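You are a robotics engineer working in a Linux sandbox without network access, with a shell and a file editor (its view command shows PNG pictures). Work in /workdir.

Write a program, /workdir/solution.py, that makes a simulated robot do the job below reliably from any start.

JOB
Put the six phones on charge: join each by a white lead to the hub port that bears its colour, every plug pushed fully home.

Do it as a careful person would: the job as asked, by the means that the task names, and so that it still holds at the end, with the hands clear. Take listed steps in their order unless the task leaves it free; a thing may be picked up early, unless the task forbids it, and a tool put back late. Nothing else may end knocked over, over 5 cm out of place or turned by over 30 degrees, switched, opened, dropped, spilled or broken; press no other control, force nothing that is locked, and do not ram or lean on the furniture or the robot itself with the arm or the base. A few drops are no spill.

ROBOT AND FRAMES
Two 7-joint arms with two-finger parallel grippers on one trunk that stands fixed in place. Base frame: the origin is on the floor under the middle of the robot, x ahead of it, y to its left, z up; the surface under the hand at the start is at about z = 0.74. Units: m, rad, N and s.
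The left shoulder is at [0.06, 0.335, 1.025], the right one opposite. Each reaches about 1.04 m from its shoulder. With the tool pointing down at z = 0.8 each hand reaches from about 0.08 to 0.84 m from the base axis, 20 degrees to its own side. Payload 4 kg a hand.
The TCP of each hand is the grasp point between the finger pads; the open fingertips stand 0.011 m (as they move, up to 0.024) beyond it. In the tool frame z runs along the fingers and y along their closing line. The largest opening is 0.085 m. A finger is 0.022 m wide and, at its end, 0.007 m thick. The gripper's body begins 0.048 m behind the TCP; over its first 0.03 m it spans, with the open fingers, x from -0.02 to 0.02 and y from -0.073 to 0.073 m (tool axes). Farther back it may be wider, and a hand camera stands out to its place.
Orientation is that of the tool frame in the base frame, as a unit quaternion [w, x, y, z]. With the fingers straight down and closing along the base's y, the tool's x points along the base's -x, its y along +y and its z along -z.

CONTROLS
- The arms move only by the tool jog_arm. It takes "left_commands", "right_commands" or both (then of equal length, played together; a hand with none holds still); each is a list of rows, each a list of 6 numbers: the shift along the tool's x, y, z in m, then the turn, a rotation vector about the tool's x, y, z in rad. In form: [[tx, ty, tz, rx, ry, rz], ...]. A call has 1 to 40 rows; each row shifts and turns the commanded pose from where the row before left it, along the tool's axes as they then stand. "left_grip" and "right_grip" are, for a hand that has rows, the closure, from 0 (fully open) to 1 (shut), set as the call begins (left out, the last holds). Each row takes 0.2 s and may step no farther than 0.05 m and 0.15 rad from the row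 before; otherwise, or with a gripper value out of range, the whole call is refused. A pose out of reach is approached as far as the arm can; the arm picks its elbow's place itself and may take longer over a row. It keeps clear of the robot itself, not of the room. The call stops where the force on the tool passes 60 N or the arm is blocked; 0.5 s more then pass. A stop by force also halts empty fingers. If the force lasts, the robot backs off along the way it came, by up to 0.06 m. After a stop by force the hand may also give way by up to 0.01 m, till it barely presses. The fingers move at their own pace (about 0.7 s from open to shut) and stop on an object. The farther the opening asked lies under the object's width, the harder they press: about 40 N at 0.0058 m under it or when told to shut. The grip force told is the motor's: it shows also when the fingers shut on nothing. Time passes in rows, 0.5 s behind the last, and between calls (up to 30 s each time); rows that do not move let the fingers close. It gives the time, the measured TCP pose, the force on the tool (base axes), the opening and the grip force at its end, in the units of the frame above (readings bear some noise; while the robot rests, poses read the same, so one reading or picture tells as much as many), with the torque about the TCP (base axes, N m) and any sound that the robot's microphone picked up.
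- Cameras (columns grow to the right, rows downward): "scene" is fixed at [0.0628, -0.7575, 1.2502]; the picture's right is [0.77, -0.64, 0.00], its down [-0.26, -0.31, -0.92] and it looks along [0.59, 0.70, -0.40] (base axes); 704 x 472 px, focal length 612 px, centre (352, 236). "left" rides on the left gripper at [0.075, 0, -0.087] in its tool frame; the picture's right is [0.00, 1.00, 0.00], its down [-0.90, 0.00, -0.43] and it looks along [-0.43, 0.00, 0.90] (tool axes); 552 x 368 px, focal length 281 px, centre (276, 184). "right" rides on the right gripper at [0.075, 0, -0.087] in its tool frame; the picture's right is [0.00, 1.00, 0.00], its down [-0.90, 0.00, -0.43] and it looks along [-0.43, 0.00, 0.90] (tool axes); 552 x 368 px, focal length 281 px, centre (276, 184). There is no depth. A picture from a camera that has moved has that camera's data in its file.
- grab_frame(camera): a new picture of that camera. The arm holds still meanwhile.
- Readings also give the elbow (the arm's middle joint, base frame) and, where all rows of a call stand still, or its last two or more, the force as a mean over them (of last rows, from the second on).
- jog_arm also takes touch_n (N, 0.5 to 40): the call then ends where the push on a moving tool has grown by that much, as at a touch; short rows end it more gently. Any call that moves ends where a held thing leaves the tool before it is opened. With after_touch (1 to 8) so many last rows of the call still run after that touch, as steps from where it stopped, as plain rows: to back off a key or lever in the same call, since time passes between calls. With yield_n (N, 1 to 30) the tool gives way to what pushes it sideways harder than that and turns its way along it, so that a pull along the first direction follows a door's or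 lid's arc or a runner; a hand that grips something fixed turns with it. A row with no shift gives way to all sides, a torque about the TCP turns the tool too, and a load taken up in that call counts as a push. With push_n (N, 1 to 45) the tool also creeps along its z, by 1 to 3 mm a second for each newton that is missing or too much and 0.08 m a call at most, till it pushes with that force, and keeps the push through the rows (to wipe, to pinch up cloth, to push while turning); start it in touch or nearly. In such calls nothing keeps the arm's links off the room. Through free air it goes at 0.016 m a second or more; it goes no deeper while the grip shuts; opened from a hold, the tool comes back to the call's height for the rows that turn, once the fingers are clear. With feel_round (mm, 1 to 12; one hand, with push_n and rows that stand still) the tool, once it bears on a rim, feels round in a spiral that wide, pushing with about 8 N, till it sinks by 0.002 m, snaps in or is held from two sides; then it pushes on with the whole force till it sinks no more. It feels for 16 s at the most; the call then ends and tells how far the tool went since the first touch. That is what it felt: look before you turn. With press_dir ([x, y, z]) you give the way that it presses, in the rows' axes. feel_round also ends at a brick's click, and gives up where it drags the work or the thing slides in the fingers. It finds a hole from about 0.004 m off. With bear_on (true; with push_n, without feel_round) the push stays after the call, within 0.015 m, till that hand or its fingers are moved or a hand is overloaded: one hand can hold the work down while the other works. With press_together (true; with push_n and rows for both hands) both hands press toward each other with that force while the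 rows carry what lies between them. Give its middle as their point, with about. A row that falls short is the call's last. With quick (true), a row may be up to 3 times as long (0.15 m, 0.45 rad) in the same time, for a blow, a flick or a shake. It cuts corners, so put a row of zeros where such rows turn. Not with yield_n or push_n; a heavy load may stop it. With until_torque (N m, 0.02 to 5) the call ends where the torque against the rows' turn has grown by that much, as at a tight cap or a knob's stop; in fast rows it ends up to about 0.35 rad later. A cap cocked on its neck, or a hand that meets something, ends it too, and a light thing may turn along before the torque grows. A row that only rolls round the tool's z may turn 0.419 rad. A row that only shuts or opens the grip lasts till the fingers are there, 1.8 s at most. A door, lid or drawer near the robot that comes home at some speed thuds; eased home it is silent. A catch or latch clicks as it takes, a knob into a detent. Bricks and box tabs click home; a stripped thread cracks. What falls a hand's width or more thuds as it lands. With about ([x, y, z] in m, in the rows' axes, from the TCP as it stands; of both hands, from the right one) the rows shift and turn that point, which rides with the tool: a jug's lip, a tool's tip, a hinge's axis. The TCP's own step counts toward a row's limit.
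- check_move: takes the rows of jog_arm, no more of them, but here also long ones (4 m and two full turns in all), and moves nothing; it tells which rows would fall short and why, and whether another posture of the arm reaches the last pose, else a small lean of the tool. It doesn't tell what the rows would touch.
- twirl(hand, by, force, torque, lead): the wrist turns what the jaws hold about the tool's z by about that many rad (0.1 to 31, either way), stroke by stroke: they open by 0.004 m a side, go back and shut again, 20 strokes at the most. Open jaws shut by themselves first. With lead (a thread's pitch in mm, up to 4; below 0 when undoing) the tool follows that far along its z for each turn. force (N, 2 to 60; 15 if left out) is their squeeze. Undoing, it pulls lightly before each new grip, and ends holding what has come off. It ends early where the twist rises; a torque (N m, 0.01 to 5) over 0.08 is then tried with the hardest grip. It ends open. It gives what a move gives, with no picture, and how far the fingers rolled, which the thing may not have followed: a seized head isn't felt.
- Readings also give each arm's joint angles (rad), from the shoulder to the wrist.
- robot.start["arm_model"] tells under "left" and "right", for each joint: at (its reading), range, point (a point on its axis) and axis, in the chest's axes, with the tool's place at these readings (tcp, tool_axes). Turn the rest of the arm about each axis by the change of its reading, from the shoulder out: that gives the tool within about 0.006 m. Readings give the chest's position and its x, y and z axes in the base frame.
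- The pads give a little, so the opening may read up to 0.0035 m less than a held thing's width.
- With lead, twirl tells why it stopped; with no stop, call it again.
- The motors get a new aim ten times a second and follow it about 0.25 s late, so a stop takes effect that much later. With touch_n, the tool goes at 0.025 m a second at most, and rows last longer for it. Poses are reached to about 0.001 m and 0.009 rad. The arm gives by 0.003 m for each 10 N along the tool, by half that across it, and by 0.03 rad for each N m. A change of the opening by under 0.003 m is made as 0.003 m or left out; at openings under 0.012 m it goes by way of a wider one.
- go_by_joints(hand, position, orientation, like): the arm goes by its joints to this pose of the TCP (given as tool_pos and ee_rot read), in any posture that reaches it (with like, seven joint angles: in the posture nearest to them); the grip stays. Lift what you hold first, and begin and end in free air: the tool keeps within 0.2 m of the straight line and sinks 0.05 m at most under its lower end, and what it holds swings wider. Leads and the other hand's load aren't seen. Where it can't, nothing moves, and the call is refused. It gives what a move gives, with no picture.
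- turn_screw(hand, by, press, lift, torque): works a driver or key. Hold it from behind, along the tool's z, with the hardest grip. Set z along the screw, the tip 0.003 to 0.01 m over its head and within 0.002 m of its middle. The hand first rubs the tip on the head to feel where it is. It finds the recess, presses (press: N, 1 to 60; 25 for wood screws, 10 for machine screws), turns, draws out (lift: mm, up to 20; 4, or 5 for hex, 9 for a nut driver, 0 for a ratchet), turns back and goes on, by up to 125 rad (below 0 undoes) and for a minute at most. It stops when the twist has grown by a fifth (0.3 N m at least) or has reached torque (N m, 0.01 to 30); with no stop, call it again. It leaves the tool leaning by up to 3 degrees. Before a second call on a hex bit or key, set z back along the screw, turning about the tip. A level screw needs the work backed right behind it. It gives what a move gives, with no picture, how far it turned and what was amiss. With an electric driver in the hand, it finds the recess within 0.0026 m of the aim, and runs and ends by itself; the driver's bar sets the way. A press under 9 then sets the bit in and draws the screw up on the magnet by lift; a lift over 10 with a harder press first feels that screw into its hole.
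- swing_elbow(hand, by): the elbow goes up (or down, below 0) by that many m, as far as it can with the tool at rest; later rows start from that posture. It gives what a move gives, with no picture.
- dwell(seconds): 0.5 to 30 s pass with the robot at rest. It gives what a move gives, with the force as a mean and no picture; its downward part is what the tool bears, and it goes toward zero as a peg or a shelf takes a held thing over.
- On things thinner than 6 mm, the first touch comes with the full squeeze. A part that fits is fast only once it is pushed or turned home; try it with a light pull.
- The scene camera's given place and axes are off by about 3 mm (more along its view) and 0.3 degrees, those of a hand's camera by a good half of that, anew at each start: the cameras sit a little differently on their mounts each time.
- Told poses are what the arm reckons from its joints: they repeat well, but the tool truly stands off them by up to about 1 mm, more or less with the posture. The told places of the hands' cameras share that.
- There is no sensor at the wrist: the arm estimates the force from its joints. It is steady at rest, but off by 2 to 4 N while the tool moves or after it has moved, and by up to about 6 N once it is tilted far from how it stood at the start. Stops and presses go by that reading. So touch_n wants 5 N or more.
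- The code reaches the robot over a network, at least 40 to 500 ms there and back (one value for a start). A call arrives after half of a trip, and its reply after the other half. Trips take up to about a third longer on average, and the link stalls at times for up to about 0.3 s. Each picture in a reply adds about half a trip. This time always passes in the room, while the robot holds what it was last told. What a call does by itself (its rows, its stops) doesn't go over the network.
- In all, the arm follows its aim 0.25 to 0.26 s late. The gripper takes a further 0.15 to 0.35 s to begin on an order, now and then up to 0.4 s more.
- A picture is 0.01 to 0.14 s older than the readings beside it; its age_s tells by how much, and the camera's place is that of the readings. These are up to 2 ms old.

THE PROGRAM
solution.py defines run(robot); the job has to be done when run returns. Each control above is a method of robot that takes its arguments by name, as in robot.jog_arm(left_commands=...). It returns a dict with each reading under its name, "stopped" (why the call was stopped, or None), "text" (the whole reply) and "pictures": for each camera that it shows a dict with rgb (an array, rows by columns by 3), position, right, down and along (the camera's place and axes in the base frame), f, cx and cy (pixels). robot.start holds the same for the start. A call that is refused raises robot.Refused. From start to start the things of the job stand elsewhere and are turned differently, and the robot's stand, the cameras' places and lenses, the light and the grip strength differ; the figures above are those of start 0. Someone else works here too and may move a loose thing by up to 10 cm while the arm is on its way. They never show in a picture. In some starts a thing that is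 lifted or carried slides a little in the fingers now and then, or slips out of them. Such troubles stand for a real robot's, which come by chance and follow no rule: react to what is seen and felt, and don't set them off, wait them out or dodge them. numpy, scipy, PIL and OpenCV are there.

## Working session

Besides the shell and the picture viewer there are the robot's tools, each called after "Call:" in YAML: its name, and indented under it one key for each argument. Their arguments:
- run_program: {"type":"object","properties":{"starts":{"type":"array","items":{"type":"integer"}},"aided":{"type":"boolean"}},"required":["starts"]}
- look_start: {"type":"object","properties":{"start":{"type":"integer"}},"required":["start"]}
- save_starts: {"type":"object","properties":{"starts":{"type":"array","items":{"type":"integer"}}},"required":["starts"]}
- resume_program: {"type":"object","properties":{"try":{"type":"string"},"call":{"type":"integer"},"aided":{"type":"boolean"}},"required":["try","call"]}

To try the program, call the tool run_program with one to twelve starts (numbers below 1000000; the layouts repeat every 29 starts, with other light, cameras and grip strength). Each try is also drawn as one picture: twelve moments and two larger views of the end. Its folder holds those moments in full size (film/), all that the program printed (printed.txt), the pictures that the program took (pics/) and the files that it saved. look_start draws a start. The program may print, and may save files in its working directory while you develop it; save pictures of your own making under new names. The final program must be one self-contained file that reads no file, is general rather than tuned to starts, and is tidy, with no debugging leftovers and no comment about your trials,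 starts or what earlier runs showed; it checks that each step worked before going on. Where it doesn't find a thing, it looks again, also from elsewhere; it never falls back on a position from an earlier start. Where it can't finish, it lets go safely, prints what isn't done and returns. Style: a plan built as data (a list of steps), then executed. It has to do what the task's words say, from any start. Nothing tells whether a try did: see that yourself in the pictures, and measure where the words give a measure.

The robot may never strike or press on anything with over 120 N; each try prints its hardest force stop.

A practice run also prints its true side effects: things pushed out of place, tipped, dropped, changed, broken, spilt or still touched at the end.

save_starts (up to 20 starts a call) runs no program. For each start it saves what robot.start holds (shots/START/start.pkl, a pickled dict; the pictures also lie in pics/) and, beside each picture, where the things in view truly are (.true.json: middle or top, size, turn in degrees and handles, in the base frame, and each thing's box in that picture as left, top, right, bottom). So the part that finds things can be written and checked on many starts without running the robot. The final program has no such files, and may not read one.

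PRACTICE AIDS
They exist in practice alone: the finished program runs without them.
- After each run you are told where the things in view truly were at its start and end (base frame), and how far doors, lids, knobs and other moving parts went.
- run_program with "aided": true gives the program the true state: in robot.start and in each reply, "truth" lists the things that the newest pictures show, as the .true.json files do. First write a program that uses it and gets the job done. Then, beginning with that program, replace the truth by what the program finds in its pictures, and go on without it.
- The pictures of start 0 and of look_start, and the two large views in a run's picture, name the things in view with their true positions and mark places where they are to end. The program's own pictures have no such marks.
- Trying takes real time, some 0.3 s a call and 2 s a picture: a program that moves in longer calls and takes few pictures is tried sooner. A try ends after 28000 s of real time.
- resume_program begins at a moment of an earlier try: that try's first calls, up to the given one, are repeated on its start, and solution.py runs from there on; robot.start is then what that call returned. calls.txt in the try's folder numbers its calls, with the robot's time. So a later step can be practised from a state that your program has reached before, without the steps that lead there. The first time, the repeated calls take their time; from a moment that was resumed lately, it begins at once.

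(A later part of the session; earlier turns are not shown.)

```bash
cd /workdir && cat src/c_view.py src/d_site.py
```

```text
# ---------------------------------------------------------------- pictures

class View:
    """A picture, with the camera that took it from the point eye."""

    def __init__(self, shot, eye):
        self.rgb = shot["rgb"].astype(np.float32)
        self.grey = self.rgb @ np.float32([0.5, 0.35, 0.15])
        self.axes = np.array([shot["right"], shot["down"], shot["along"]])
        self.eye = eye
        self.lens = np.array([[shot["f"], 0, shot["cx"] - 0.5], [0, shot["f"], shot["cy"] - 0.5], [0, 0, 1]])

    def edge_ways(self):
        """For each pixel a vector at twice the angle of the slope there; its length is near 1 on any clear edge."""
        smooth = cv2.GaussianBlur(self.rgb, (0, 0), 0.7)
        slope = cv2.Sobel(smooth, -1, 1, 0) + 1j * cv2.Sobel(smooth, -1, 0, 1)
        power = (np.abs(slope) ** 2).sum(2)
        scale = np.maximum(power, 0.5 * cv2.dilate(power, np.ones((3, 3)))) + 3 * np.percentile(power, 40) + 30
        ways = (slope ** 2).sum(2) / scale
        return np.dstack([ways.real, ways.imag]).astype(np.float32)

    def project(self, points):
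        seen = (np.asarray(points) - self.eye) @ (self.lens @ self.axes).T
        return seen[..., :2] / seen[..., 2:]

    def sees(self, point, border=6):
        pixel, size = self.project(point), vec(*self.grey.shape[::-1])
        return (point - self.eye) @ self.axes[2] > 0 and (pixel > border).all() and (pixel < size - border).all()

    def sample(self, pixels):
        u, v = np.moveaxis(pixels.astype(np.float32), -1, 0)
        return cv2.remap(self.rgb, u, v, cv2.INTER_CUBIC, borderMode=cv2.BORDER_REPLICATE)

    def flatten(self, sheet, image=None):
        """The picture as if painted on a sheet; black where the sheet is out of view."""
        rays = np.column_stack([sheet.step * sheet.frame.rot[:, 1], sheet.step * sheet.frame.rot[:, 0],
                                sheet.point(0, 0) - self.eye])
        return cv2.warpPerspective(self.rgb if image is None else image, self.lens @ self.axes @ rays,
                                   sheet.shape[::-1], flags=cv2.INTER_LINEAR | cv2.WARP_INVERSE_MAP)


class Sheet:
    """A grid round the origin of a frame: rows run along the frame's x, columns along its y."""

    def __init__(self, frame, half_x, half_y, step):
        self.frame, self.step = frame, step
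        self.middle = np.round(vec(half_x, half_y) / step).astype(int)
        self.shape = tuple(int(n) for n in 2 * self.middle + 1)

    def point(self, row, column):
        return self.frame.point(np.append((vec(row, column) - self.middle) * self.step, 0))

    def mean(self, image, size, at=(0, 0)):
        """For each cell, the mean over a rectangle of this size that lies off the cell by at."""
        def comb(length):
            cells = length / self.step
            reach = int(np.ceil(cells / 2 - 0.5))
            weights = np.clip(cells / 2 + 0.5 - np.abs(np.arange(-reach, reach + 1)), 0, 1)
            return (weights / weights.sum()).astype(np.float32)
        means = cv2.sepFilter2D(image, -1, comb(size[1]), comb(size[0]))
        if at == (0, 0):
            return means
        shift = np.float32([[1, 0, -at[1] / self.step], [0, 1, -at[0] / self.step]])
        return cv2.warpAffine(means, shift, self.shape[::-1])

    def only_middle(self, score, reach):
        """The score with all that lies farther than reach from the origin made worthless."""
        steps = int(reach / self.step)
        window = tuple(slice(middle - steps, middle + steps + 1) for middle in self.middle)
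        kept = np.full(self.shape, score.min())
        kept[window] = score[window]
        return kept

    def peak(self, score):
        """The place and the height of the highest score."""
        row, column = np.unravel_index(score.argmax(), score.shape)
        shifts = []
        for line, k in ((score[:, column], row), (score[row], column)):
            a, b, c = line[k - 1:k + 2] if 0 < k < len(line) - 1 else (0, 1, 0)
            shifts.append(0.5 * (c - a) / max(2 * b - a - c, 1e-9))
        return self.point(row + shifts[0], column + shifts[1]), float(score[row, column])


def meeting_point(views, points):
    """Where the lines from the cameras through these points meet, and by how much they miss."""
    across = [np.eye(3) - np.outer(d, d) for d in (unit(p - view.eye) for view, p in zip(views, points))]
    spot = np.linalg.solve(sum(across), sum(m @ view.eye for m, view in zip(across, views)))
    return spot, max(norm(m @ (spot - view.eye)) for m, view in zip(across, views))


def saturation(rgb):
    return (rgb.max(-1) - rgb.min(-1)) / (rgb.max(-1) + 25)


def seek_edges(view, starts, ends, brighter, reach, trust=1.0):
    """Look across short stretches for an edge that, with this much trust, is brighter on the side of these points.

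    Gives the pixel where each edge was found, its normal, and how steep it is."""
    a, b = view.project(starts), view.project(ends)
    middle = (a + b) / 2
    normal = unit(b - a) @ np.array([[0.0, 1], [-1, 0]])
    normal *= np.sign(((view.project(brighter) - middle) * normal).sum(1))[:, None]
    steps = np.arange(-reach - 0.75, reach + 0.76, 0.25)
    profile = np.mean([view.sample((middle + share * (b - a))[:, None] + steps[:, None] * normal[:, None])
                       for share in (-0.4, -0.2, 0, 0.2, 0.4)], 0)
    change = profile[:, 6:] - profile[:, :-6]
    slope = np.sqrt((change ** 2).mean(2)) * np.where(change.sum(2) > 0, 1, 1 - np.reshape(trust, (-1, 1)))
    before, top, after = slope[:, :-2], slope[:, 1:-1], slope[:, 2:]
    crests = top * ((top >= before) & (top >= after))
    best = (np.sqrt(crests) * np.exp(-0.5 * (steps[4:-4] / reach) ** 2)).argmax(1)
    before, top, after, crest = (part[np.arange(len(best)), best] for part in (before, top, after, crests))
    nudge = np.clip(0.5 * (after - before) / np.maximum(2 * top - before - after, 1e-6), -1, 1)
    return middle + (steps[best + 4] + 0.25 * nudge)[:, None] * normal, normal, crest


def stretches(start, end, count):
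    """A line cut into equal stretches: their starts and their ends."""
    cuts = np.linspace(start, end, count + 1)
    return cuts[:-1], cuts[1:]


def find_mount(shot, tool):
    """The camera's place in the tool frame, from the grey strips on the sides of the open fingers.

    Where they don't show clearly, it is the place that the camera is meant to have."""
    inner, outer, rear = 44.35 * MM, 49.52 * MM, -26.06 * MM
    pieces, brighter = [], []
    for side in (1, -1):
        for start, end, count in (((inner, rear + 0.002), (inner, rear + 0.03), 8),
                                  ((outer, rear + 0.002), (outer, rear + 0.02), 5),
                                  ((inner + 0.0008, rear), (outer - 0.0008, rear), 3)):
            pieces.append(stretches(*(vec(PAD_HALF, side * y, z) for y, z in (start, end)), count))
            brighter += [vec(PAD_HALF, side * (inner + outer) / 2, rear + 0.015)] * count
    starts, ends = (tool.point(np.vstack(part)) for part in zip(*pieces))
    view = View(shot, tool.point(CAMERA))

    def misses(shift):
        view.eye = tool.point(CAMERA + shift * MM)
        return ((view.project((starts + ends) / 2) - pixels) * normals).sum(1)

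    shift = np.zeros(3)
    for reach in (12, 5, 2):
        view.eye = tool.point(CAMERA + shift * MM)
        pixels, normals, _ = seek_edges(view, starts, ends, tool.point(brighter), reach)
        shift = least_squares(misses, shift, loss="cauchy", f_scale=reach / 4).x
    return CAMERA + shift * MM if np.median(np.abs(misses(shift))) < 0.4 else CAMERA


# ---------------------------------------------------------------- the hub and the phones

TABLE_ABOUT = 0.74
HUB_HEIGHT = 0.041
PORT_ROW = (np.arange(6) - 2.5) * 0.042
LABEL_SIZE, LABEL_OFF = (0.010, 0.034), -0.026
HUES = {"red": 0, "orange": 25, "yellow": 50, "green": 130, "blue": 222, "purple": 272}


@dataclass(frozen=True)
class Kind:
    """A kind of plug. Sizes are thickness, width and length: x, y and z of the plug's own frame,
    whose origin is the middle of the body's front face and whose z points to the tip."""
    name: str
    body: tuple
    tip: tuple
    hole: tuple


LARGE = Kind("large", (0.008, 0.016, 0.021), (0.0045, 0.012, 0.009), (0.006, 0.0135))
SMALL = Kind("small", (0.0065, 0.0124, 0.0195), (0.0026, 0.0082, 0.0066), (0.0035, 0.0094))


@dataclass
class Link:
    """A phone and the port of its colour: where the socket for each kind of plug is, and which kinds are in."""
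    colour: str
    holes: dict
    plugged: set = field(default_factory=set)


def find_hub(view):
    """The frame of the hub's top, from its row of coloured labels on white; None if it is not in view."""
    colour = saturation(view.rgb)
    white = np.clip(view.rgb.min(2) / (0.8 * np.percentile(view.grey, 99)), 0, 1)
    best = (0.33, None)
    for heading in sorted(range(-30, 31, 3), key=abs):
        sheet = Sheet(Pose(vec(0.5, 0, TABLE_ABOUT + HUB_HEIGHT), turn(Z, heading)), 0.4, 0.55, 2 * MM)
        flat_colour, flat_white = view.flatten(sheet, colour), view.flatten(sheet, white)
        label = sheet.mean(flat_colour, LABEL_SIZE, (LABEL_OFF, 0))
        beside = sheet.mean(flat_colour, LABEL_SIZE, (LABEL_OFF / 2, 0))
        top = np.minimum(*(sheet.mean(flat_white, (0.008, 0.04), (x, 0)) for x in (-0.011, 0.011)))
        port = np.sqrt(np.maximum(label - beside, 0)) * top
        row = sum(sheet.mean(port, (sheet.step, sheet.step), (0, y)) for y in PORT_ROW) / len(PORT_ROW)
        place, score = sheet.peak(row)
        if score > best[0]:
            best = (score, Pose(place, sheet.frame.rot))
    return best[1]


def spot_hole(view, near, kind, reach):
    """The middle of a socket for this kind of plug, in the plane of the frame near; None if it doesn't show.

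    A socket is darker than its rim on all four sides."""
    if not view.sees(near.pos, 12):
        return None
    depth, width = kind.hole
    band = 0.7 * MM
    sheet = Sheet(near, reach + 0.006, reach + 0.01, 0.15 * MM)
    flat = view.flatten(sheet, np.log(view.rgb.mean(2) + 20))
    rises = []
    for size, at in (((band, width - 2 * MM), X[:2]), ((depth - MM, band), Y[:2])):
        for side in (1, -1):
            rim, inside = (sheet.mean(flat, size, tuple(side * at * (vec(depth, width) + way * band) / 2))
                           for way in (1, -1))
            rises.append(np.maximum(rim - inside, 0))
    place, contrast = sheet.peak(sheet.only_middle(np.prod(rises, 0) ** 0.25, reach))
    spot_hole.c=contrast  # DEV
    inside = np.abs(near.local(place)).max() < reach - 2 * sheet.step
    return place if inside and contrast > 0.13 else None


def locate_hole(views, near, kind, reach):
    """The middle of a socket from two views or more; None if they don't agree on one."""
    seen = [(view, spot_hole(view, near, kind, reach)) for view in views]
    seen = [(view, place) for view, place in seen if place is not None]
    if len(seen) < 2:
        return None
    place, miss = meeting_point(*zip(*seen))
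    return place if miss < 1.2 * MM else None


def measure_hub(views, rough):
    """The frame of the hub's top, from its ports; None if too few of them show."""
    found = [(y, locate_hole(views, rough.shifted(y * rough.rot[:, 1]), LARGE, 0.012)) for y in PORT_ROW]
    found = [(y, place) for y, place in found if place is not None]
    if len(found) < 4:
        return None
    slope, middle = np.polyfit([y for y, _ in found], np.array([place for _, place in found]), 1)
    if max(norm(middle + y * slope - place) for y, place in found) > 3 * MM:
        return None
    return Pose(middle, turn(Z, bearing(slope) - 90))


def find_sockets(views, hub):
    """The middles of the sockets in the phones' tops: colourless spots in a coloured edge."""
    colours = [saturation(view.rgb) for view in views]
    sheets, scores = [], []
    for height in np.arange(0.08, 0.18, 0.004):
        sheet = Sheet(hub.shifted(hub.rot @ vec(0.12, 0, height)), 0.13, 0.24, MM)
        answers = []
        for view, colour in zip(views, colours):
            flat = view.flatten(sheet, colour)
            around = [sheet.mean(flat, (0.005, 0.01), (0, y)) for y in (-0.013, 0.013)]
            around += [sheet.mean(flat, (0.0015, 0.012), (x, 0)) + 0.1 for x in (-0.0042, 0.0042)]
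            answers.append(np.min(around, 0) - sheet.mean(flat, (0.004, 0.01)))
        sheets.append(sheet)
        scores.append(np.sort(answers, 0)[-2])
    scores, sockets = np.array(scores), []
    while scores.max() > 0.1 and len(sockets) < len(PORT_ROW):
        level, row, column = np.unravel_index(scores.argmax(), scores.shape)
        scores[:, max(row - 25, 0):row + 25, max(column - 35, 0):column + 35] = 0
        place = locate_hole(views, Pose(sheets[level].point(row, column), hub.rot), SMALL, 0.004)
        if place is not None:
            sockets.append(place)
    return sockets


def hue_at(views, frame, half_x, half_y, white):
    """The hue, in degrees, of the most colourful part of a patch."""
    sheet = Sheet(frame, half_x, half_y, 0.5 * MM)
    pixels = np.vstack([view.flatten(sheet).reshape(-1, 3) for view in views]) / white
    chroma = pixels.max(1) - pixels.min(1)
    colour = np.median(pixels[chroma >= np.percentile(chroma, 60)], 0)
    return float(cv2.cvtColor(np.float32([[colour]]), cv2.COLOR_RGB2HSV)[0, 0, 0])


def name_colours(hues):
    """One colour name for each hue, no name twice; None if the hues don't fit the names."""
    misfit = np.abs(wrap(np.array(hues)[:, None] - np.array(list(HUES.values()))))
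    rows, columns = linear_sum_assignment(misfit ** 2)
    return [list(HUES)[k] for k in columns] if misfit[rows, columns].max() < 30 else None


def read_colours(views, hub, sockets):
    """The links that are to be made, port by port from the left; None if a colour is unclear."""
    strip = Sheet(hub.shifted(0.012 * hub.rot[:, 0]), 0.004, 0.12, MM)
    white = np.median(np.vstack([view.flatten(strip).reshape(-1, 3) for view in views]), 0)
    ports = [hub.point([0, y, 0]) for y in PORT_ROW[::-1]]
    labels = name_colours([hue_at(views, Pose(port + LABEL_OFF * hub.rot[:, 0], hub.rot), 0.004, 0.015, white)
                           for port in ports])
    cases = name_colours([hue_at(views, Pose(socket, hub.rot), 0.003, 0.02, white) for socket in sockets])
    if not labels or not cases:
        return None
    return [Link(colour, {LARGE: port, SMALL: sockets[cases.index(colour)]}) for colour, port in zip(labels, ports)]
```

```bash
cd /workdir && cat src/e_plugs.py
```

```text
# ---------------------------------------------------------------- plugs in pictures

ROUNDING = 0.85 * MM                    # of a plug's edges
SLEEVE_RADII = 2.8 * MM, 2.3 * MM       # of the sleeve behind its body


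@dataclass
class Sighting:
    """A plug as seen: where the middle of its body is, and where it points."""
    view: View
    kind: Kind
    pos: np.ndarray
    heading: float
    score: float
    crowding: float


def whiteness(view, hidden=()):
    """For each pixel, by what share it is brighter than the ground round it; 0 on colours and on hidden blocks."""
    small = cv2.resize(view.grey, None, fx=0.25, fy=0.25, interpolation=cv2.INTER_AREA).astype(np.uint8)
    floor = 0.85 * np.median(small[:small.shape[0] * 3 // 5])
    window = 2 * int(np.clip(3.0 / (view.eye[2] - TABLE_ABOUT), 7, 25)) + 1
    ground = cv2.resize(cv2.medianBlur(np.maximum(small, np.uint8(floor)), window), view.grey.shape[::-1])
    white = (np.maximum(view.grey / (ground + 1.0) - 1, 0) * (saturation(view.rgb) < 0.25)).astype(np.float32)
    for block in hidden:
        corners = block.frame.point(list(itertools.product(*zip(block.low, block.high))))
        if ((corners - view.eye) @ view.axes[2]).min() > 0.01:
            cv2.fillConvexPoly(white, cv2.convexHull(view.project(corners).astype(np.int32)), 0)
    return white


def match_outline(view, white, frame, kind, reach):
    """How well a plug fits near the origin of a frame whose x is the way it points and whose y is its width.

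    Gives the place of the body's middle, the score, and how much white lies right beside it."""
    thick, wide, long = kind.body
    sight = (frame.pos - view.eye) @ frame.rot
    long, wide = vec(long, wide) + 0.25 * thick * np.abs(sight[:2] / sight[2])
    sheet = Sheet(frame, reach + 0.034, reach + 0.026, 0.7 * MM)
    flat = view.flatten(sheet, white)
    row, column = sheet.middle
    level = max(np.percentile(flat[row - 8:row + 9, column - 8:column + 9], 80), 0.25)
    flat = np.clip((flat / level - 0.2) / 0.5, 0, 1).astype(np.float32)

    def pair(size, x, y):
        return sheet.mean(flat, size, (x, y)) + sheet.mean(flat, size, (x, -y))

    neck = np.minimum(sheet.mean(flat, (0.008, 0.003), (-long / 2 - 0.005, 0)),
                      sheet.mean(flat, (0.008, 0.003), (-long / 2 - 0.014, 0)) + 0.2)
    flanks = pair((long, 0.003), 0, wide / 2 + 0.0018) / 2
    shoulders = pair((0.003, wide / 2 - 0.003), -long / 2 - 0.002, wide / 4 + 0.0025) / 2
    ahead = sheet.mean(flat, (0.006, 0.006), (long / 2 + kind.tip[2] + 0.004, 0))
    rim = pair((long - 0.001, 0.002), 0, wide / 2 - 0.0013) / 2
    ends = sum(sheet.mean(flat, (0.002, wide - 0.001), (x, 0)) for x in (long / 2 - 0.0013, 0.0013 - long / 2)) / 2
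    score = (0.3 * sheet.mean(flat, (long, wide)) + 0.3 * rim + 0.2 * ends + 0.2 * neck
             - 0.35 * flanks - 0.25 * shoulders - 0.15 * ahead)
    score = sheet.only_middle(score, reach)
    best = np.unravel_index(score.argmax(), sheet.shape)
    return sheet.point(*best), float(score[best]), float(pair((0.026, 0.011), 0, wide / 2 + 0.0075)[best])


def lying_plugs(view, area, half_x, half_y, hidden):
    """The plugs that lie on the table round the origin of the frame area, the clearest first."""
    white = whiteness(view, hidden)
    sheet = Sheet(area.shifted(0.005 * Z), half_x, half_y, 1.5 * MM)
    flat = view.flatten(sheet, np.clip((white - 0.08) / 0.3, 0, 1))
    bulk = sheet.mean(flat, (0.0095, 0.0095))
    bulk = np.where(bulk > 0.8, bulk + sheet.mean(flat, (0.018, 0.018)), 0) * (sheet.mean(flat, (0.05, 0.05)) < 0.6)
    found = []
    for _ in range(40):
        if bulk.max() <= 0:
            break
        row, column = np.unravel_index(bulk.argmax(), bulk.shape)
        cv2.circle(bulk, (int(column), int(row)), 9, 0, -1)
        place = sheet.point(row, column)

        def attempt(kind, heading, reach):
            pos, score, crowding = match_outline(view, white, Pose(place, turn(Z, heading)), kind, reach)
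            return Sighting(view, kind, pos, wrap(heading), score, crowding)

        best = max((attempt(kind, heading, 0.008) for kind in (LARGE, SMALL) for heading in range(0, 360, 15)),
                   key=lambda plug: plug.score)
        place = best.pos
        best = max((attempt(kind, best.heading + more, 0.003) for kind in (LARGE, SMALL) for more in range(-10, 11, 2)),
                   key=lambda plug: plug.score)
        if best.score > 0.68:
            found.append(best)
    found.sort(key=lambda plug: -plug.score)
    return [plug for k, plug in enumerate(found) if all(norm(plug.pos - other.pos) > 0.011 for other in found[:k])]


@functools.cache
def plug_edges(kind):
    """The edges of a plug's body and tip, cut into stretches: starts, ends, the normals of the two faces that
    meet there, how round they are, and the widths of those faces."""
    edges = []
    for size, length, rounding in ((kind.body, -kind.body[2], ROUNDING), (kind.tip, kind.tip[2], ROUNDING / 3)):
        half = vec(*size) / 2 - rounding
        for axis, a, b in itertools.product(range(3), (1, -1), (1, -1)):
            way, one, two = np.roll(np.eye(3), -axis, 0)
            middle = length / 2 * Z + half * (a * one + b * two)
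            pieces = stretches(middle - half * way, middle + half * way, int(np.ceil(size[axis] / 0.003)))
            edges += [(start, end, (a * one, b * two), rounding, (two @ size, one @ size))
                      for start, end in zip(*pieces) if length < 0 or start[2] > 0.002]
    return [np.array(part) for part in zip(*edges)]


def plug_outline(kind, eye):
    """The lines that a plug shows from a point, in its own frame: starts, ends, outward normals, and whether
    each is a border of the white part."""
    starts, ends, faces, rounding, widths = plug_edges(kind)
    middles = (starts + ends) / 2
    shown = (faces * unit(eye - middles)[:, None]).sum(2) * widths
    border, crease = shown.prod(1) < 0, (shown.min(1) > 1.5 * MM) & (middles[:, 2] < 0)
    normals = unit(np.cross(ends - starts, eye - middles))
    normals *= np.sign((normals * faces.sum(1)).sum(1, keepdims=True))
    bulge = rounding[:, None] * np.where(border[:, None], normals, unit(faces.sum(1)))
    across = unit(np.cross(Z, eye))
    by_sleeve = (faces[..., 2].min(1) < 0) & (np.abs(middles @ across) < 0.0035)
    kept = (border | crease) & ~by_sleeve
    lines = list(zip(*(part[kept] for part in (starts + bulge, ends + bulge, normals, border & (middles[:, 2] < 0)))))
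    for normal in (across, -across):
        sleeve = (radius * normal - (kind.body[2] + back) * Z for radius, back in zip(SLEEVE_RADII, (0.004, 0.01)))
        lines += [(start, end, normal, True) for start, end in zip(*stretches(*sleeve, 2))]
    return [np.array(part) for part in zip(*lines)]


def middle_of(plug, kind):
    return plug.point([0, 0, -kind.body[2] / 2])


def slide_outline(view, kind, plug, reach, count=1):
    """Slide a plug's outline over a picture by up to so many pixels; the best scores, and the poses there.

    Its two sides and the lines across it all have to show."""
    starts, ends, _, _ = plug_outline(kind, plug.local(view.eye))
    a, b = view.project(plug.point(starts)), view.project(plug.point(ends))
    ways = (b - a) @ [1j, -1]
    lengths, ways = np.abs(ways), ways ** 2 / np.abs(ways)
    parts = np.where(np.abs(ends - starts)[:, 2] < 1e-6, 2, starts @ np.cross(Z, plug.local(view.eye)) > 0)
    corner = np.floor(np.minimum(a, b).min(0)).astype(int)
    size = np.ceil(np.maximum(a, b).max(0)).astype(int) - corner + 1
    templates = np.zeros((3, size[1], size[0], 2), np.float32)
    weights = np.column_stack([ways.real, ways.imag]) / np.bincount(parts, 4 * lengths)[parts, None]
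    for share in (0.125, 0.375, 0.625, 0.875):
        columns, rows = np.round(a + share * (b - a) - corner).astype(int).T
        np.add.at(templates, (parts, rows, columns), weights)
    window = cv2.warpAffine(view.edge_ways, np.float32([[1, 0, reach - corner[0]], [0, 1, reach - corner[1]]]),
                            tuple(int(n) for n in size + 2 * reach), flags=cv2.INTER_NEAREST)
    scores = np.array([cv2.matchTemplate(window, template, cv2.TM_CCORR) for template in templates])
    scores = (scores.mean(0) + scores.min(0)) / 2
    if reach > 50:
        clutter = cv2.blur(np.linalg.norm(window, axis=2), (41, 41))
        scores -= 0.6 * clutter[size[1] // 2:, size[0] // 2:][:len(scores), :len(scores)]
    scale = (plug.pos - view.eye) @ view.axes[2] / view.lens[0, 0]
    found = []
    for _ in range(count):
        _, score, _, best = cv2.minMaxLoc(scores)
        cv2.circle(scores, best, 10, -1, -1)
        found.append((score, plug.shifted(scale * (vec(*best) - reach) @ view.axes[:2])))
    return found


def fit_plug(views, kind, guesses, freedom, trust, reaches=(3, 2, 1.5)):
    """The pose of a plug whose outline fits all pictures, as it was in the last one, and the share that shows.

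    Guesses are its poses in the pictures. Freedom tells by how many mm they may be off along the last camera's axes,
    and by how many degrees about the plug's. Trust tells how sure it is that the plug is brighter than its ground."""
    def moved(change, k):
        sway = change[6 + 3 * k:9 + 3 * k] if k < len(views) - 1 else 0
        rot = Rotation.from_rotvec(np.radians(change[3:6])).as_matrix()
        return (guesses[k] * Pose(middle - rot @ middle, rot)).shifted((change[:3] + sway) * MM @ views[-1].axes)

    def misses(change):
        gaps = [weight * ((view.project(moved(change, k).point(points)) - pixels) * normals).sum(1)
                for k, (view, (points, pixels, normals, weight)) in enumerate(zip(views, edges))]
        return np.concatenate(gaps + [0.3 * change / spread])

    middle = vec(0, 0, -kind.body[2] / 2)
    spread = np.concatenate([freedom, np.full(3 * len(views) - 3, 0.7)])
    change = np.zeros(len(spread))
    for reach in reaches:
        edges = []
        for k, view in enumerate(views):
            pose = moved(change, k)
            starts, ends, outward, white = plug_outline(kind, pose.local(view.eye))
            pixels, normals, steep = seek_edges(view, pose.point(starts), pose.point(ends),
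                                                pose.point(starts - 2 * MM * outward), reach, trust * white)
            edges.append(((starts + ends) / 2, pixels, normals, np.clip((steep - 3) / 10, 0.01, 1)))
        change = least_squares(misses, change, loss="cauchy", f_scale=reach / 4, max_nfev=12).x
    weights = np.concatenate([edge[3] for edge in edges])
    near = np.exp(-(misses(change)[:len(weights)] / weights / 0.8) ** 2)
    return moved(change, len(views) - 1), float((weights * near).mean())


def hanging_pose(kind, middle, heading, pitch, roll):
    rot = turn(Z, heading) @ turn(X, roll) @ underhand(0, pitch)
    return Pose(middle + kind.body[2] / 2 * rot[:, 2], rot)


def upright_spots(view, near, kind):
    """Where a picture seems to show the middle of a plug that hangs about straight, with scores."""
    heading, spots = bearing(near - view.eye), []
    for share, yaw, roll in itertools.product((0.85, 1, 1.18), range(-60, 91, 30), range(-20, 21, 10)):
        guess = hanging_pose(kind, view.eye + share * (near - view.eye), heading + yaw, 0, roll)
        spots += [(score, middle_of(plug, kind)) for score, plug in slide_outline(view, kind, guess, 90, 5)]
    kept = []
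    for score, place in sorted(spots, key=lambda spot: -spot[0]):
        if all(norm(view.project(place) - view.project(other)) > 6 for _, other in kept):
            kept.append((score, place))
    return kept[:25]


def bright_spots(view, near, kind):
    """Where a picture shows bright blobs of a plug's size near a place, with scores."""
    scale = (near - view.eye) @ view.axes[2] / view.lens[0, 0]
    middle = view.project(near).astype(int)
    smooth = cv2.GaussianBlur(view.grey, (0, 0), 0.35 * kind.body[1] / scale)
    xx, yy, xy = (cv2.Sobel(smooth, -1, *order) for order in ((2, 0), (0, 2), (1, 1)))
    bulge = -(xx + yy) / 2 - np.hypot((xx - yy) / 2, xy)
    peaks = np.argwhere((bulge == cv2.dilate(bulge, np.ones((11, 11)))) & (bulge > 0))
    peaks = sorted((peak for peak in peaks if norm(peak[::-1] - middle) < 120), key=lambda peak: -bulge[tuple(peak)])
    return [(0.5 * bulge[tuple(peak)] / bulge[tuple(peaks[0])],
             near + scale * (peak[::-1] - view.project(near)) @ view.axes[:2]) for peak in peaks[:12]]


def paired_spots(views, near, kind, find_spots):
    """The likeliest places where spots of two pictures meet."""
    pairs = []
    for spots in itertools.product(*(find_spots(view, near, kind) for view in views)):
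        scores, places = zip(*spots)
        place, miss = meeting_point(views, places)
        if miss < 0.004 and (np.abs(place - near) < (0.07, 0.09, 0.07)).all():
            pairs.append((sum(scores) - 30 * miss, place))
    places = []
    for _, place in sorted(pairs, key=lambda pair: -pair[0]):
        if all(norm(place - other) > 0.008 for other in places):
            places.append(place)
    return places[:3]


def best_fit(views, kind, guesses, reach, near):
    """The pose of a plug that is within so many pixels of one of these guesses, and the share of it that shows.

    The share counts for less where the plug is far from the place near."""
    matches = []
    for guess in guesses:
        scores, plugs = zip(*(slide_outline(view, kind, guess, reach)[0] for view in views))
        place, miss = meeting_point(views, [plug.pos for plug in plugs])
        matches.append((np.mean(scores) - 30 * miss, Pose(place, guess.rot)))
    fits = [fit_plug(views, kind, [guess] * len(views), [20] * 6, 0.6)
            for _, guess in sorted(matches, key=lambda match: -match[0])[:8]]
    fits = [(plug, share - 3 * max(0, norm(plug.pos - near) - 0.05)) for plug, share in fits]
    return max(fits, key=lambda fit: fit[1], default=(None, 0))


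def hanging_plug(views, near, kind):
    """The pose of a plug that hangs near a place, from two pictures; its x points back toward the last camera."""
    plug, share = None, 0
    for find_spots, tilt in ((upright_spots, 20), (bright_spots, 60)):
        if share < 0.78:
            tilts = [pair for pair in itertools.product(range(-tilt, tilt + 1, 20), range(-tilt, tilt + 1, 10))
                     if np.hypot(*pair) < 1.2 * tilt]
            guesses = [hanging_pose(kind, place, bearing(place - views[-1].eye) + yaw, *pair)
                       for place in paired_spots(views, near, kind, find_spots)
                       for yaw in range(-80, 81, 20) for pair in tilts]
            plug, share = max((plug, share), best_fit(views, kind, guesses, 11, near), key=lambda fit: fit[1])
    hanging_plug.share = share  # DEV
    if share < 0.6:
        return None
    return plug if plug.local(views[-1].eye)[0] > 0 else plug * Pose(np.zeros(3), turn(Z, 180))


def follow_plug(view, kind, last, reach):
    """The pose of a plug that may have shifted across the picture by so many pixels, and the share of it that shows."""
    fits = [fit_plug([view], kind, [guess], (1, 1, 0.05, 0.1, 0.1, 0.1), 0.3, (2, 1.5))
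            for _, guess in slide_outline(view, kind, last, reach, 2)]
    return max(fits, key=lambda fit: fit[1] - 10 * norm(fit[0].pos - last.pos))


def follow_hanging(view, kind, last):
    """The same for a plug that hangs, and so keeps its height."""
    plug, share = follow_plug(view, kind, last, 24)
    sight = middle_of(plug, kind) - view.eye
    return plug.shifted(sight * (last.pos[2] - plug.pos[2]) / sight[2]), share


def refit_hanging(views, kind, last):
    """The same from all pictures of the plug, unless the last one shows that it has moved."""
    turns = [Rotation.from_rotvec(last.rot @ np.radians(change)).as_matrix()
             for change in itertools.product((0, -14, 14), repeat=3)]
    together = best_fit(views, kind, [last.turned(rot, middle_of(last, kind)) for rot in turns], 14, last.pos)
    alone = follow_hanging(views[-1], kind, last)
    return together if together[1] > 0.85 * alone[1] else alone
```

```bash
cd /workdir && cat src/f_hand.py
```

```text
# ---------------------------------------------------------------- hands

LEAD_LENGTH = 0.47
LEAD_SPAN = 0.38        # the farthest that its two plugs are taken apart


class Rig:
    """The robot with its latest readings, its two hands and what they have to keep clear of."""

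    def __init__(self, robot):
        self.robot, self.reading = robot, dict(robot.start)
        self.blocks = [TRUNK, Block(BASE, (0.28, -1, 0), (2, 1, TABLE_ABOUT + 0.21), 0.03)]
        self.left, self.right = Hand(self, "left", 1, LARGE), Hand(self, "right", -1, SMALL)
        self.left.other, self.right.other = self.right, self.left
        self.hands = self.left, self.right
        self.sounds = []

    def call(self, control, **arguments):
        try:
            reply = getattr(self.robot, control)(**arguments)
        except self.robot.Refused as refusal:
            raise NoWay(f"{control} was refused: {refusal}") from None
        self.reading.update(reply)
        if reply.get("heard"):
            self.sounds.append(str(reply["heard"]))
            print('   heard', reply["heard"], control, self.reading['t'])  # DEV
        for hand in self.hands:
            if hand.plug and hand.opening < SMALL.body[1] - 3 * MM:
                hand.plug = None
                raise Slipped(f"the plug slipped out of the {hand.name} hand")
        return reply

    def go_together(self, goals, span=LEAD_SPAN):
        """Take both hands to their goals by turns, never farther apart than the lead between them allows."""
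        queue, order = [], itertools.count()

        def offer(places, moves):
            rest = {hand: norm(places[hand][0].pos - goal.pos) + 0.05 * (places[hand][0] is not goal)
                    for hand, goal in goals.items()}
            for hand, goal in goals.items():
                stops = [places[hand][0].toward(goal, share).shifted(dodge) for share in (0.7, 0.4, 0)
                         for dodge in (0 * Z, 0.08 * Z, 0.08 * hand.side * Y)]
                for stop in [goal] + stops if rest[hand] else []:
                    to_go = norm(stop.pos - goal.pos) + 0.05 * (stop is not goal)
                    if stop is goal or norm(stop.pos - places[hand][0].pos) > 0.03:
                        cost = to_go + rest[hand.other] + 0.06 * len(moves)
                        heapq.heappush(queue, (cost, next(order), places, moves, hand, stop))

        offer({hand: (hand.pose, hand.joints) for hand in self.hands}, [])
        for _ in range(200):
            if not queue:
                break
            _, _, places, moves, hand, stop = heapq.heappop(queue)
            other, other_joints = places[hand.other]
            try:
                legs = hand.planner(other_joints=other_joints).route(*places[hand], stop, 0.06, (other.pos, span))
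            except NoWay:
                continue
            places, moves = {**places, hand: legs[-1]}, moves + [(hand, legs)]
            if all(places[hand][0] is goal for hand, goal in goals.items()):
                for hand, legs in moves:
                    hand.follow(legs)
                return
            offer(places, moves)
        raise NoWay("the hands are in each other's way")

    def wait(self, seconds):
        self.call("dwell", seconds=seconds)


class Hand:
    """One arm with its gripper and its camera. Each hand deals with one kind of plug."""

    def __init__(self, rig, name, side, kind):
        self.rig, self.name, self.side, self.kind = rig, name, side, kind
        self.arm = Arm(rig.reading["arm_model"][name], np.array(rig.reading["chest position"]))
        self.other = None
        self.mount = CAMERA
        self.plug = None        # the pose, in the tool frame, of the plug that it holds
        self.doubtful = False   # whether that pose may be wrong
        self.most_lean = None   # of the fingers from a plug, if the arm is to reach the next socket with it

    def _read(self, what):
        return self.rig.reading[f"{self.name}_{what}"]

    @property
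    def pose(self):
        w, x, y, z = self._read("ee_rot")
        return Pose(np.array(self._read("tool_pos")), Rotation.from_quat([x, y, z, w]).as_matrix())

    @property
    def joints(self):
        return np.array(self._read("joint angles"))

    @property
    def opening(self):
        return self._read("width")

    @property
    def force(self):
        return np.array(self._read("ft_force"))

    @property
    def tip(self):
        """Where the tip of the held plug is."""
        return (self.pose * self.plug).point(self.kind.tip[2] * Z)

    def planner(self, alone=False, opening=None, other_joints=None):
        other_joints = self.other.joints if other_joints is None else other_joints
        middles, radii = self.other.arm.balls(other_joints[None], self.other.opening)
        return Planner(self.arm, self.opening if opening is None else opening, self.rig.blocks,
                       (middles[0] + 10 * alone * Z, radii), 1.5 if self.plug else np.inf)

    def go(self, goal, stray=0.15, tether=None, then=None):
        """Go through free air."""
        self.follow(self.planner().route(self.pose, self.joints, goal, stray, tether, then))

    def follow(self, legs):
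        """Go through these poses in these postures. The robot carries a thing only where the tool turns evenly."""
        for pose, joints in legs:
            parts = self.arm.even_parts(self.joints, joints) if self.plug else joints[None]
            stops = [Pose(*stop) for stop in zip(*self.arm.chain(parts)[:2])]
            try:
                for stop, like in zip(stops[:-1] + [pose], parts):
                    self._travel(stop, like)
            except NoWay:
                self.arm.refused.append(joints)
                raise

    def _travel(self, pose, joints):
        x, y, z, w = Rotation.from_matrix(pose.rot).as_quat().tolist()
        reply = self.rig.call("go_by_joints", hand=self.name, position=pose.pos.tolist(),
                              orientation=[w, x, y, z], like=joints.tolist())
        if np.abs(self.joints - joints).max() > 0.4: print('   OFF', self.name, (self.joints - joints).round(2))  # DEV
        if norm(self.pose.pos - pose.pos) > 0.01 or np.abs(self.joints - joints).max() > 0.8:
            raise Setback(f"the {self.name} arm did not get where it was sent: {reply['stopped']}")

    def ranked(self, poses, alone=False):
        """These poses, those that the arm reaches best first; each has to be a little better than those before it."""
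        planner = self.planner(alone)
        efforts = [planner.effort(pose) + 0.15 * k for k, pose in enumerate(poses)]
        return [poses[k] for k in np.argsort(efforts, kind="stable")]

    def go_first(self, poses, **options):
        """Go to the first of these poses to which there is a way."""
        for pose in poses:
            with contextlib.suppress(NoWay):
                return self.go(pose, **options)
        raise NoWay(f"the {self.name} arm has no safe way to {np.round(poses[0].pos, 3)}")

    def go_any(self, poses, **options):
        """Go to the best of these poses to which there is a way."""
        self.go_first(self.ranked(poses), **options)

    def go_by_way_of(self, stops, goal, stray, tether, then):
        """Go to the goal by way of the best of these poses from which there is a way on."""
        planner = self.planner()
        for stop in self.ranked(stops):
            with contextlib.suppress(NoWay):
                legs = planner.route(self.pose, self.joints, stop, stray, tether, then)
                return self.follow(legs + planner.route(*legs[-1], goal, stray, tether, then))
        raise NoWay(f"the {self.name} arm has no safe way to {np.round(goal.pos, 3)}")

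    def jog(self, goal, step=0.02, **options):
        """Go a short way in a straight line, by this much in each row."""
        start = self.pose
        shift, twist = goal.pos - start.pos, start.turn_to(goal)
        count = int(np.clip(np.ceil(max(norm(shift) / step, norm(twist) / 0.1)), 1, 40))
        rows = [np.concatenate([shift @ start.toward(goal, k / count).rot, twist]) / count for k in range(count)]
        return self.rig.call("jog_arm", **{f"{self.name}_commands": np.array(rows).tolist()}, **options)

    def nudge(self, shift, step=0.02, **options):
        return self.jog(self.pose.shifted(shift), step, **options)

    def settle(self, goal):
        """Go a short way, and make up for what the arm falls short."""
        for _ in range(5):
            self.jog(goal, step=3 * MM)
            if norm((self.pose.pos - goal.pos)[:2]) < 0.3 * MM:
                break

    def open_to(self, opening):
        closure = float(np.clip(1 - opening / FULL_OPENING, 0, 1))
        return self.nudge(np.zeros(3), **{f"{self.name}_grip": closure})

    def grip(self, plug, kind):
        """Shut the fingers on a plug at this pose, which they draw into their middle; tell whether they hold it."""
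        held = self.pose.inverse() * plug
        middle, way = middle_of(held, kind) * (1, 0, 1), unit(held.rot[:, 2] * (1, 0, 1))
        self.open_to(0)
        self.doubtful = False
        if abs(self.opening - kind.body[1]) < 1.5 * MM:
            self.plug = Pose(middle + kind.body[2] / 2 * way, np.column_stack([np.cross(Y, way), Y, way]))
        return self.plug is not None

    def release(self, opening):
        self.plug = None
        self.open_to(opening)

    def look(self):
        """Take a picture. Fully open fingers show in it where the camera truly sits."""
        shot = self.rig.call("grab_frame", camera=self.name)["pictures"][self.name]
        if self.mount is CAMERA and self.opening > FULL_OPENING - MM:
            self.mount = find_mount(shot, self.pose)
        return View(shot, self.pose.point(self.mount))

    def look_down(self, eye, lean=20):
        rots = [(back, overhand(-self.side * heading, lean + 140 * back))
                for back in (0, 0.06, 0.12) for heading in (0, 20, -20, 40, -40)]
        self.go_any([Pose(eye - back * X - rot @ self.mount, rot) for back, rot in rots])
        return self.look()
```

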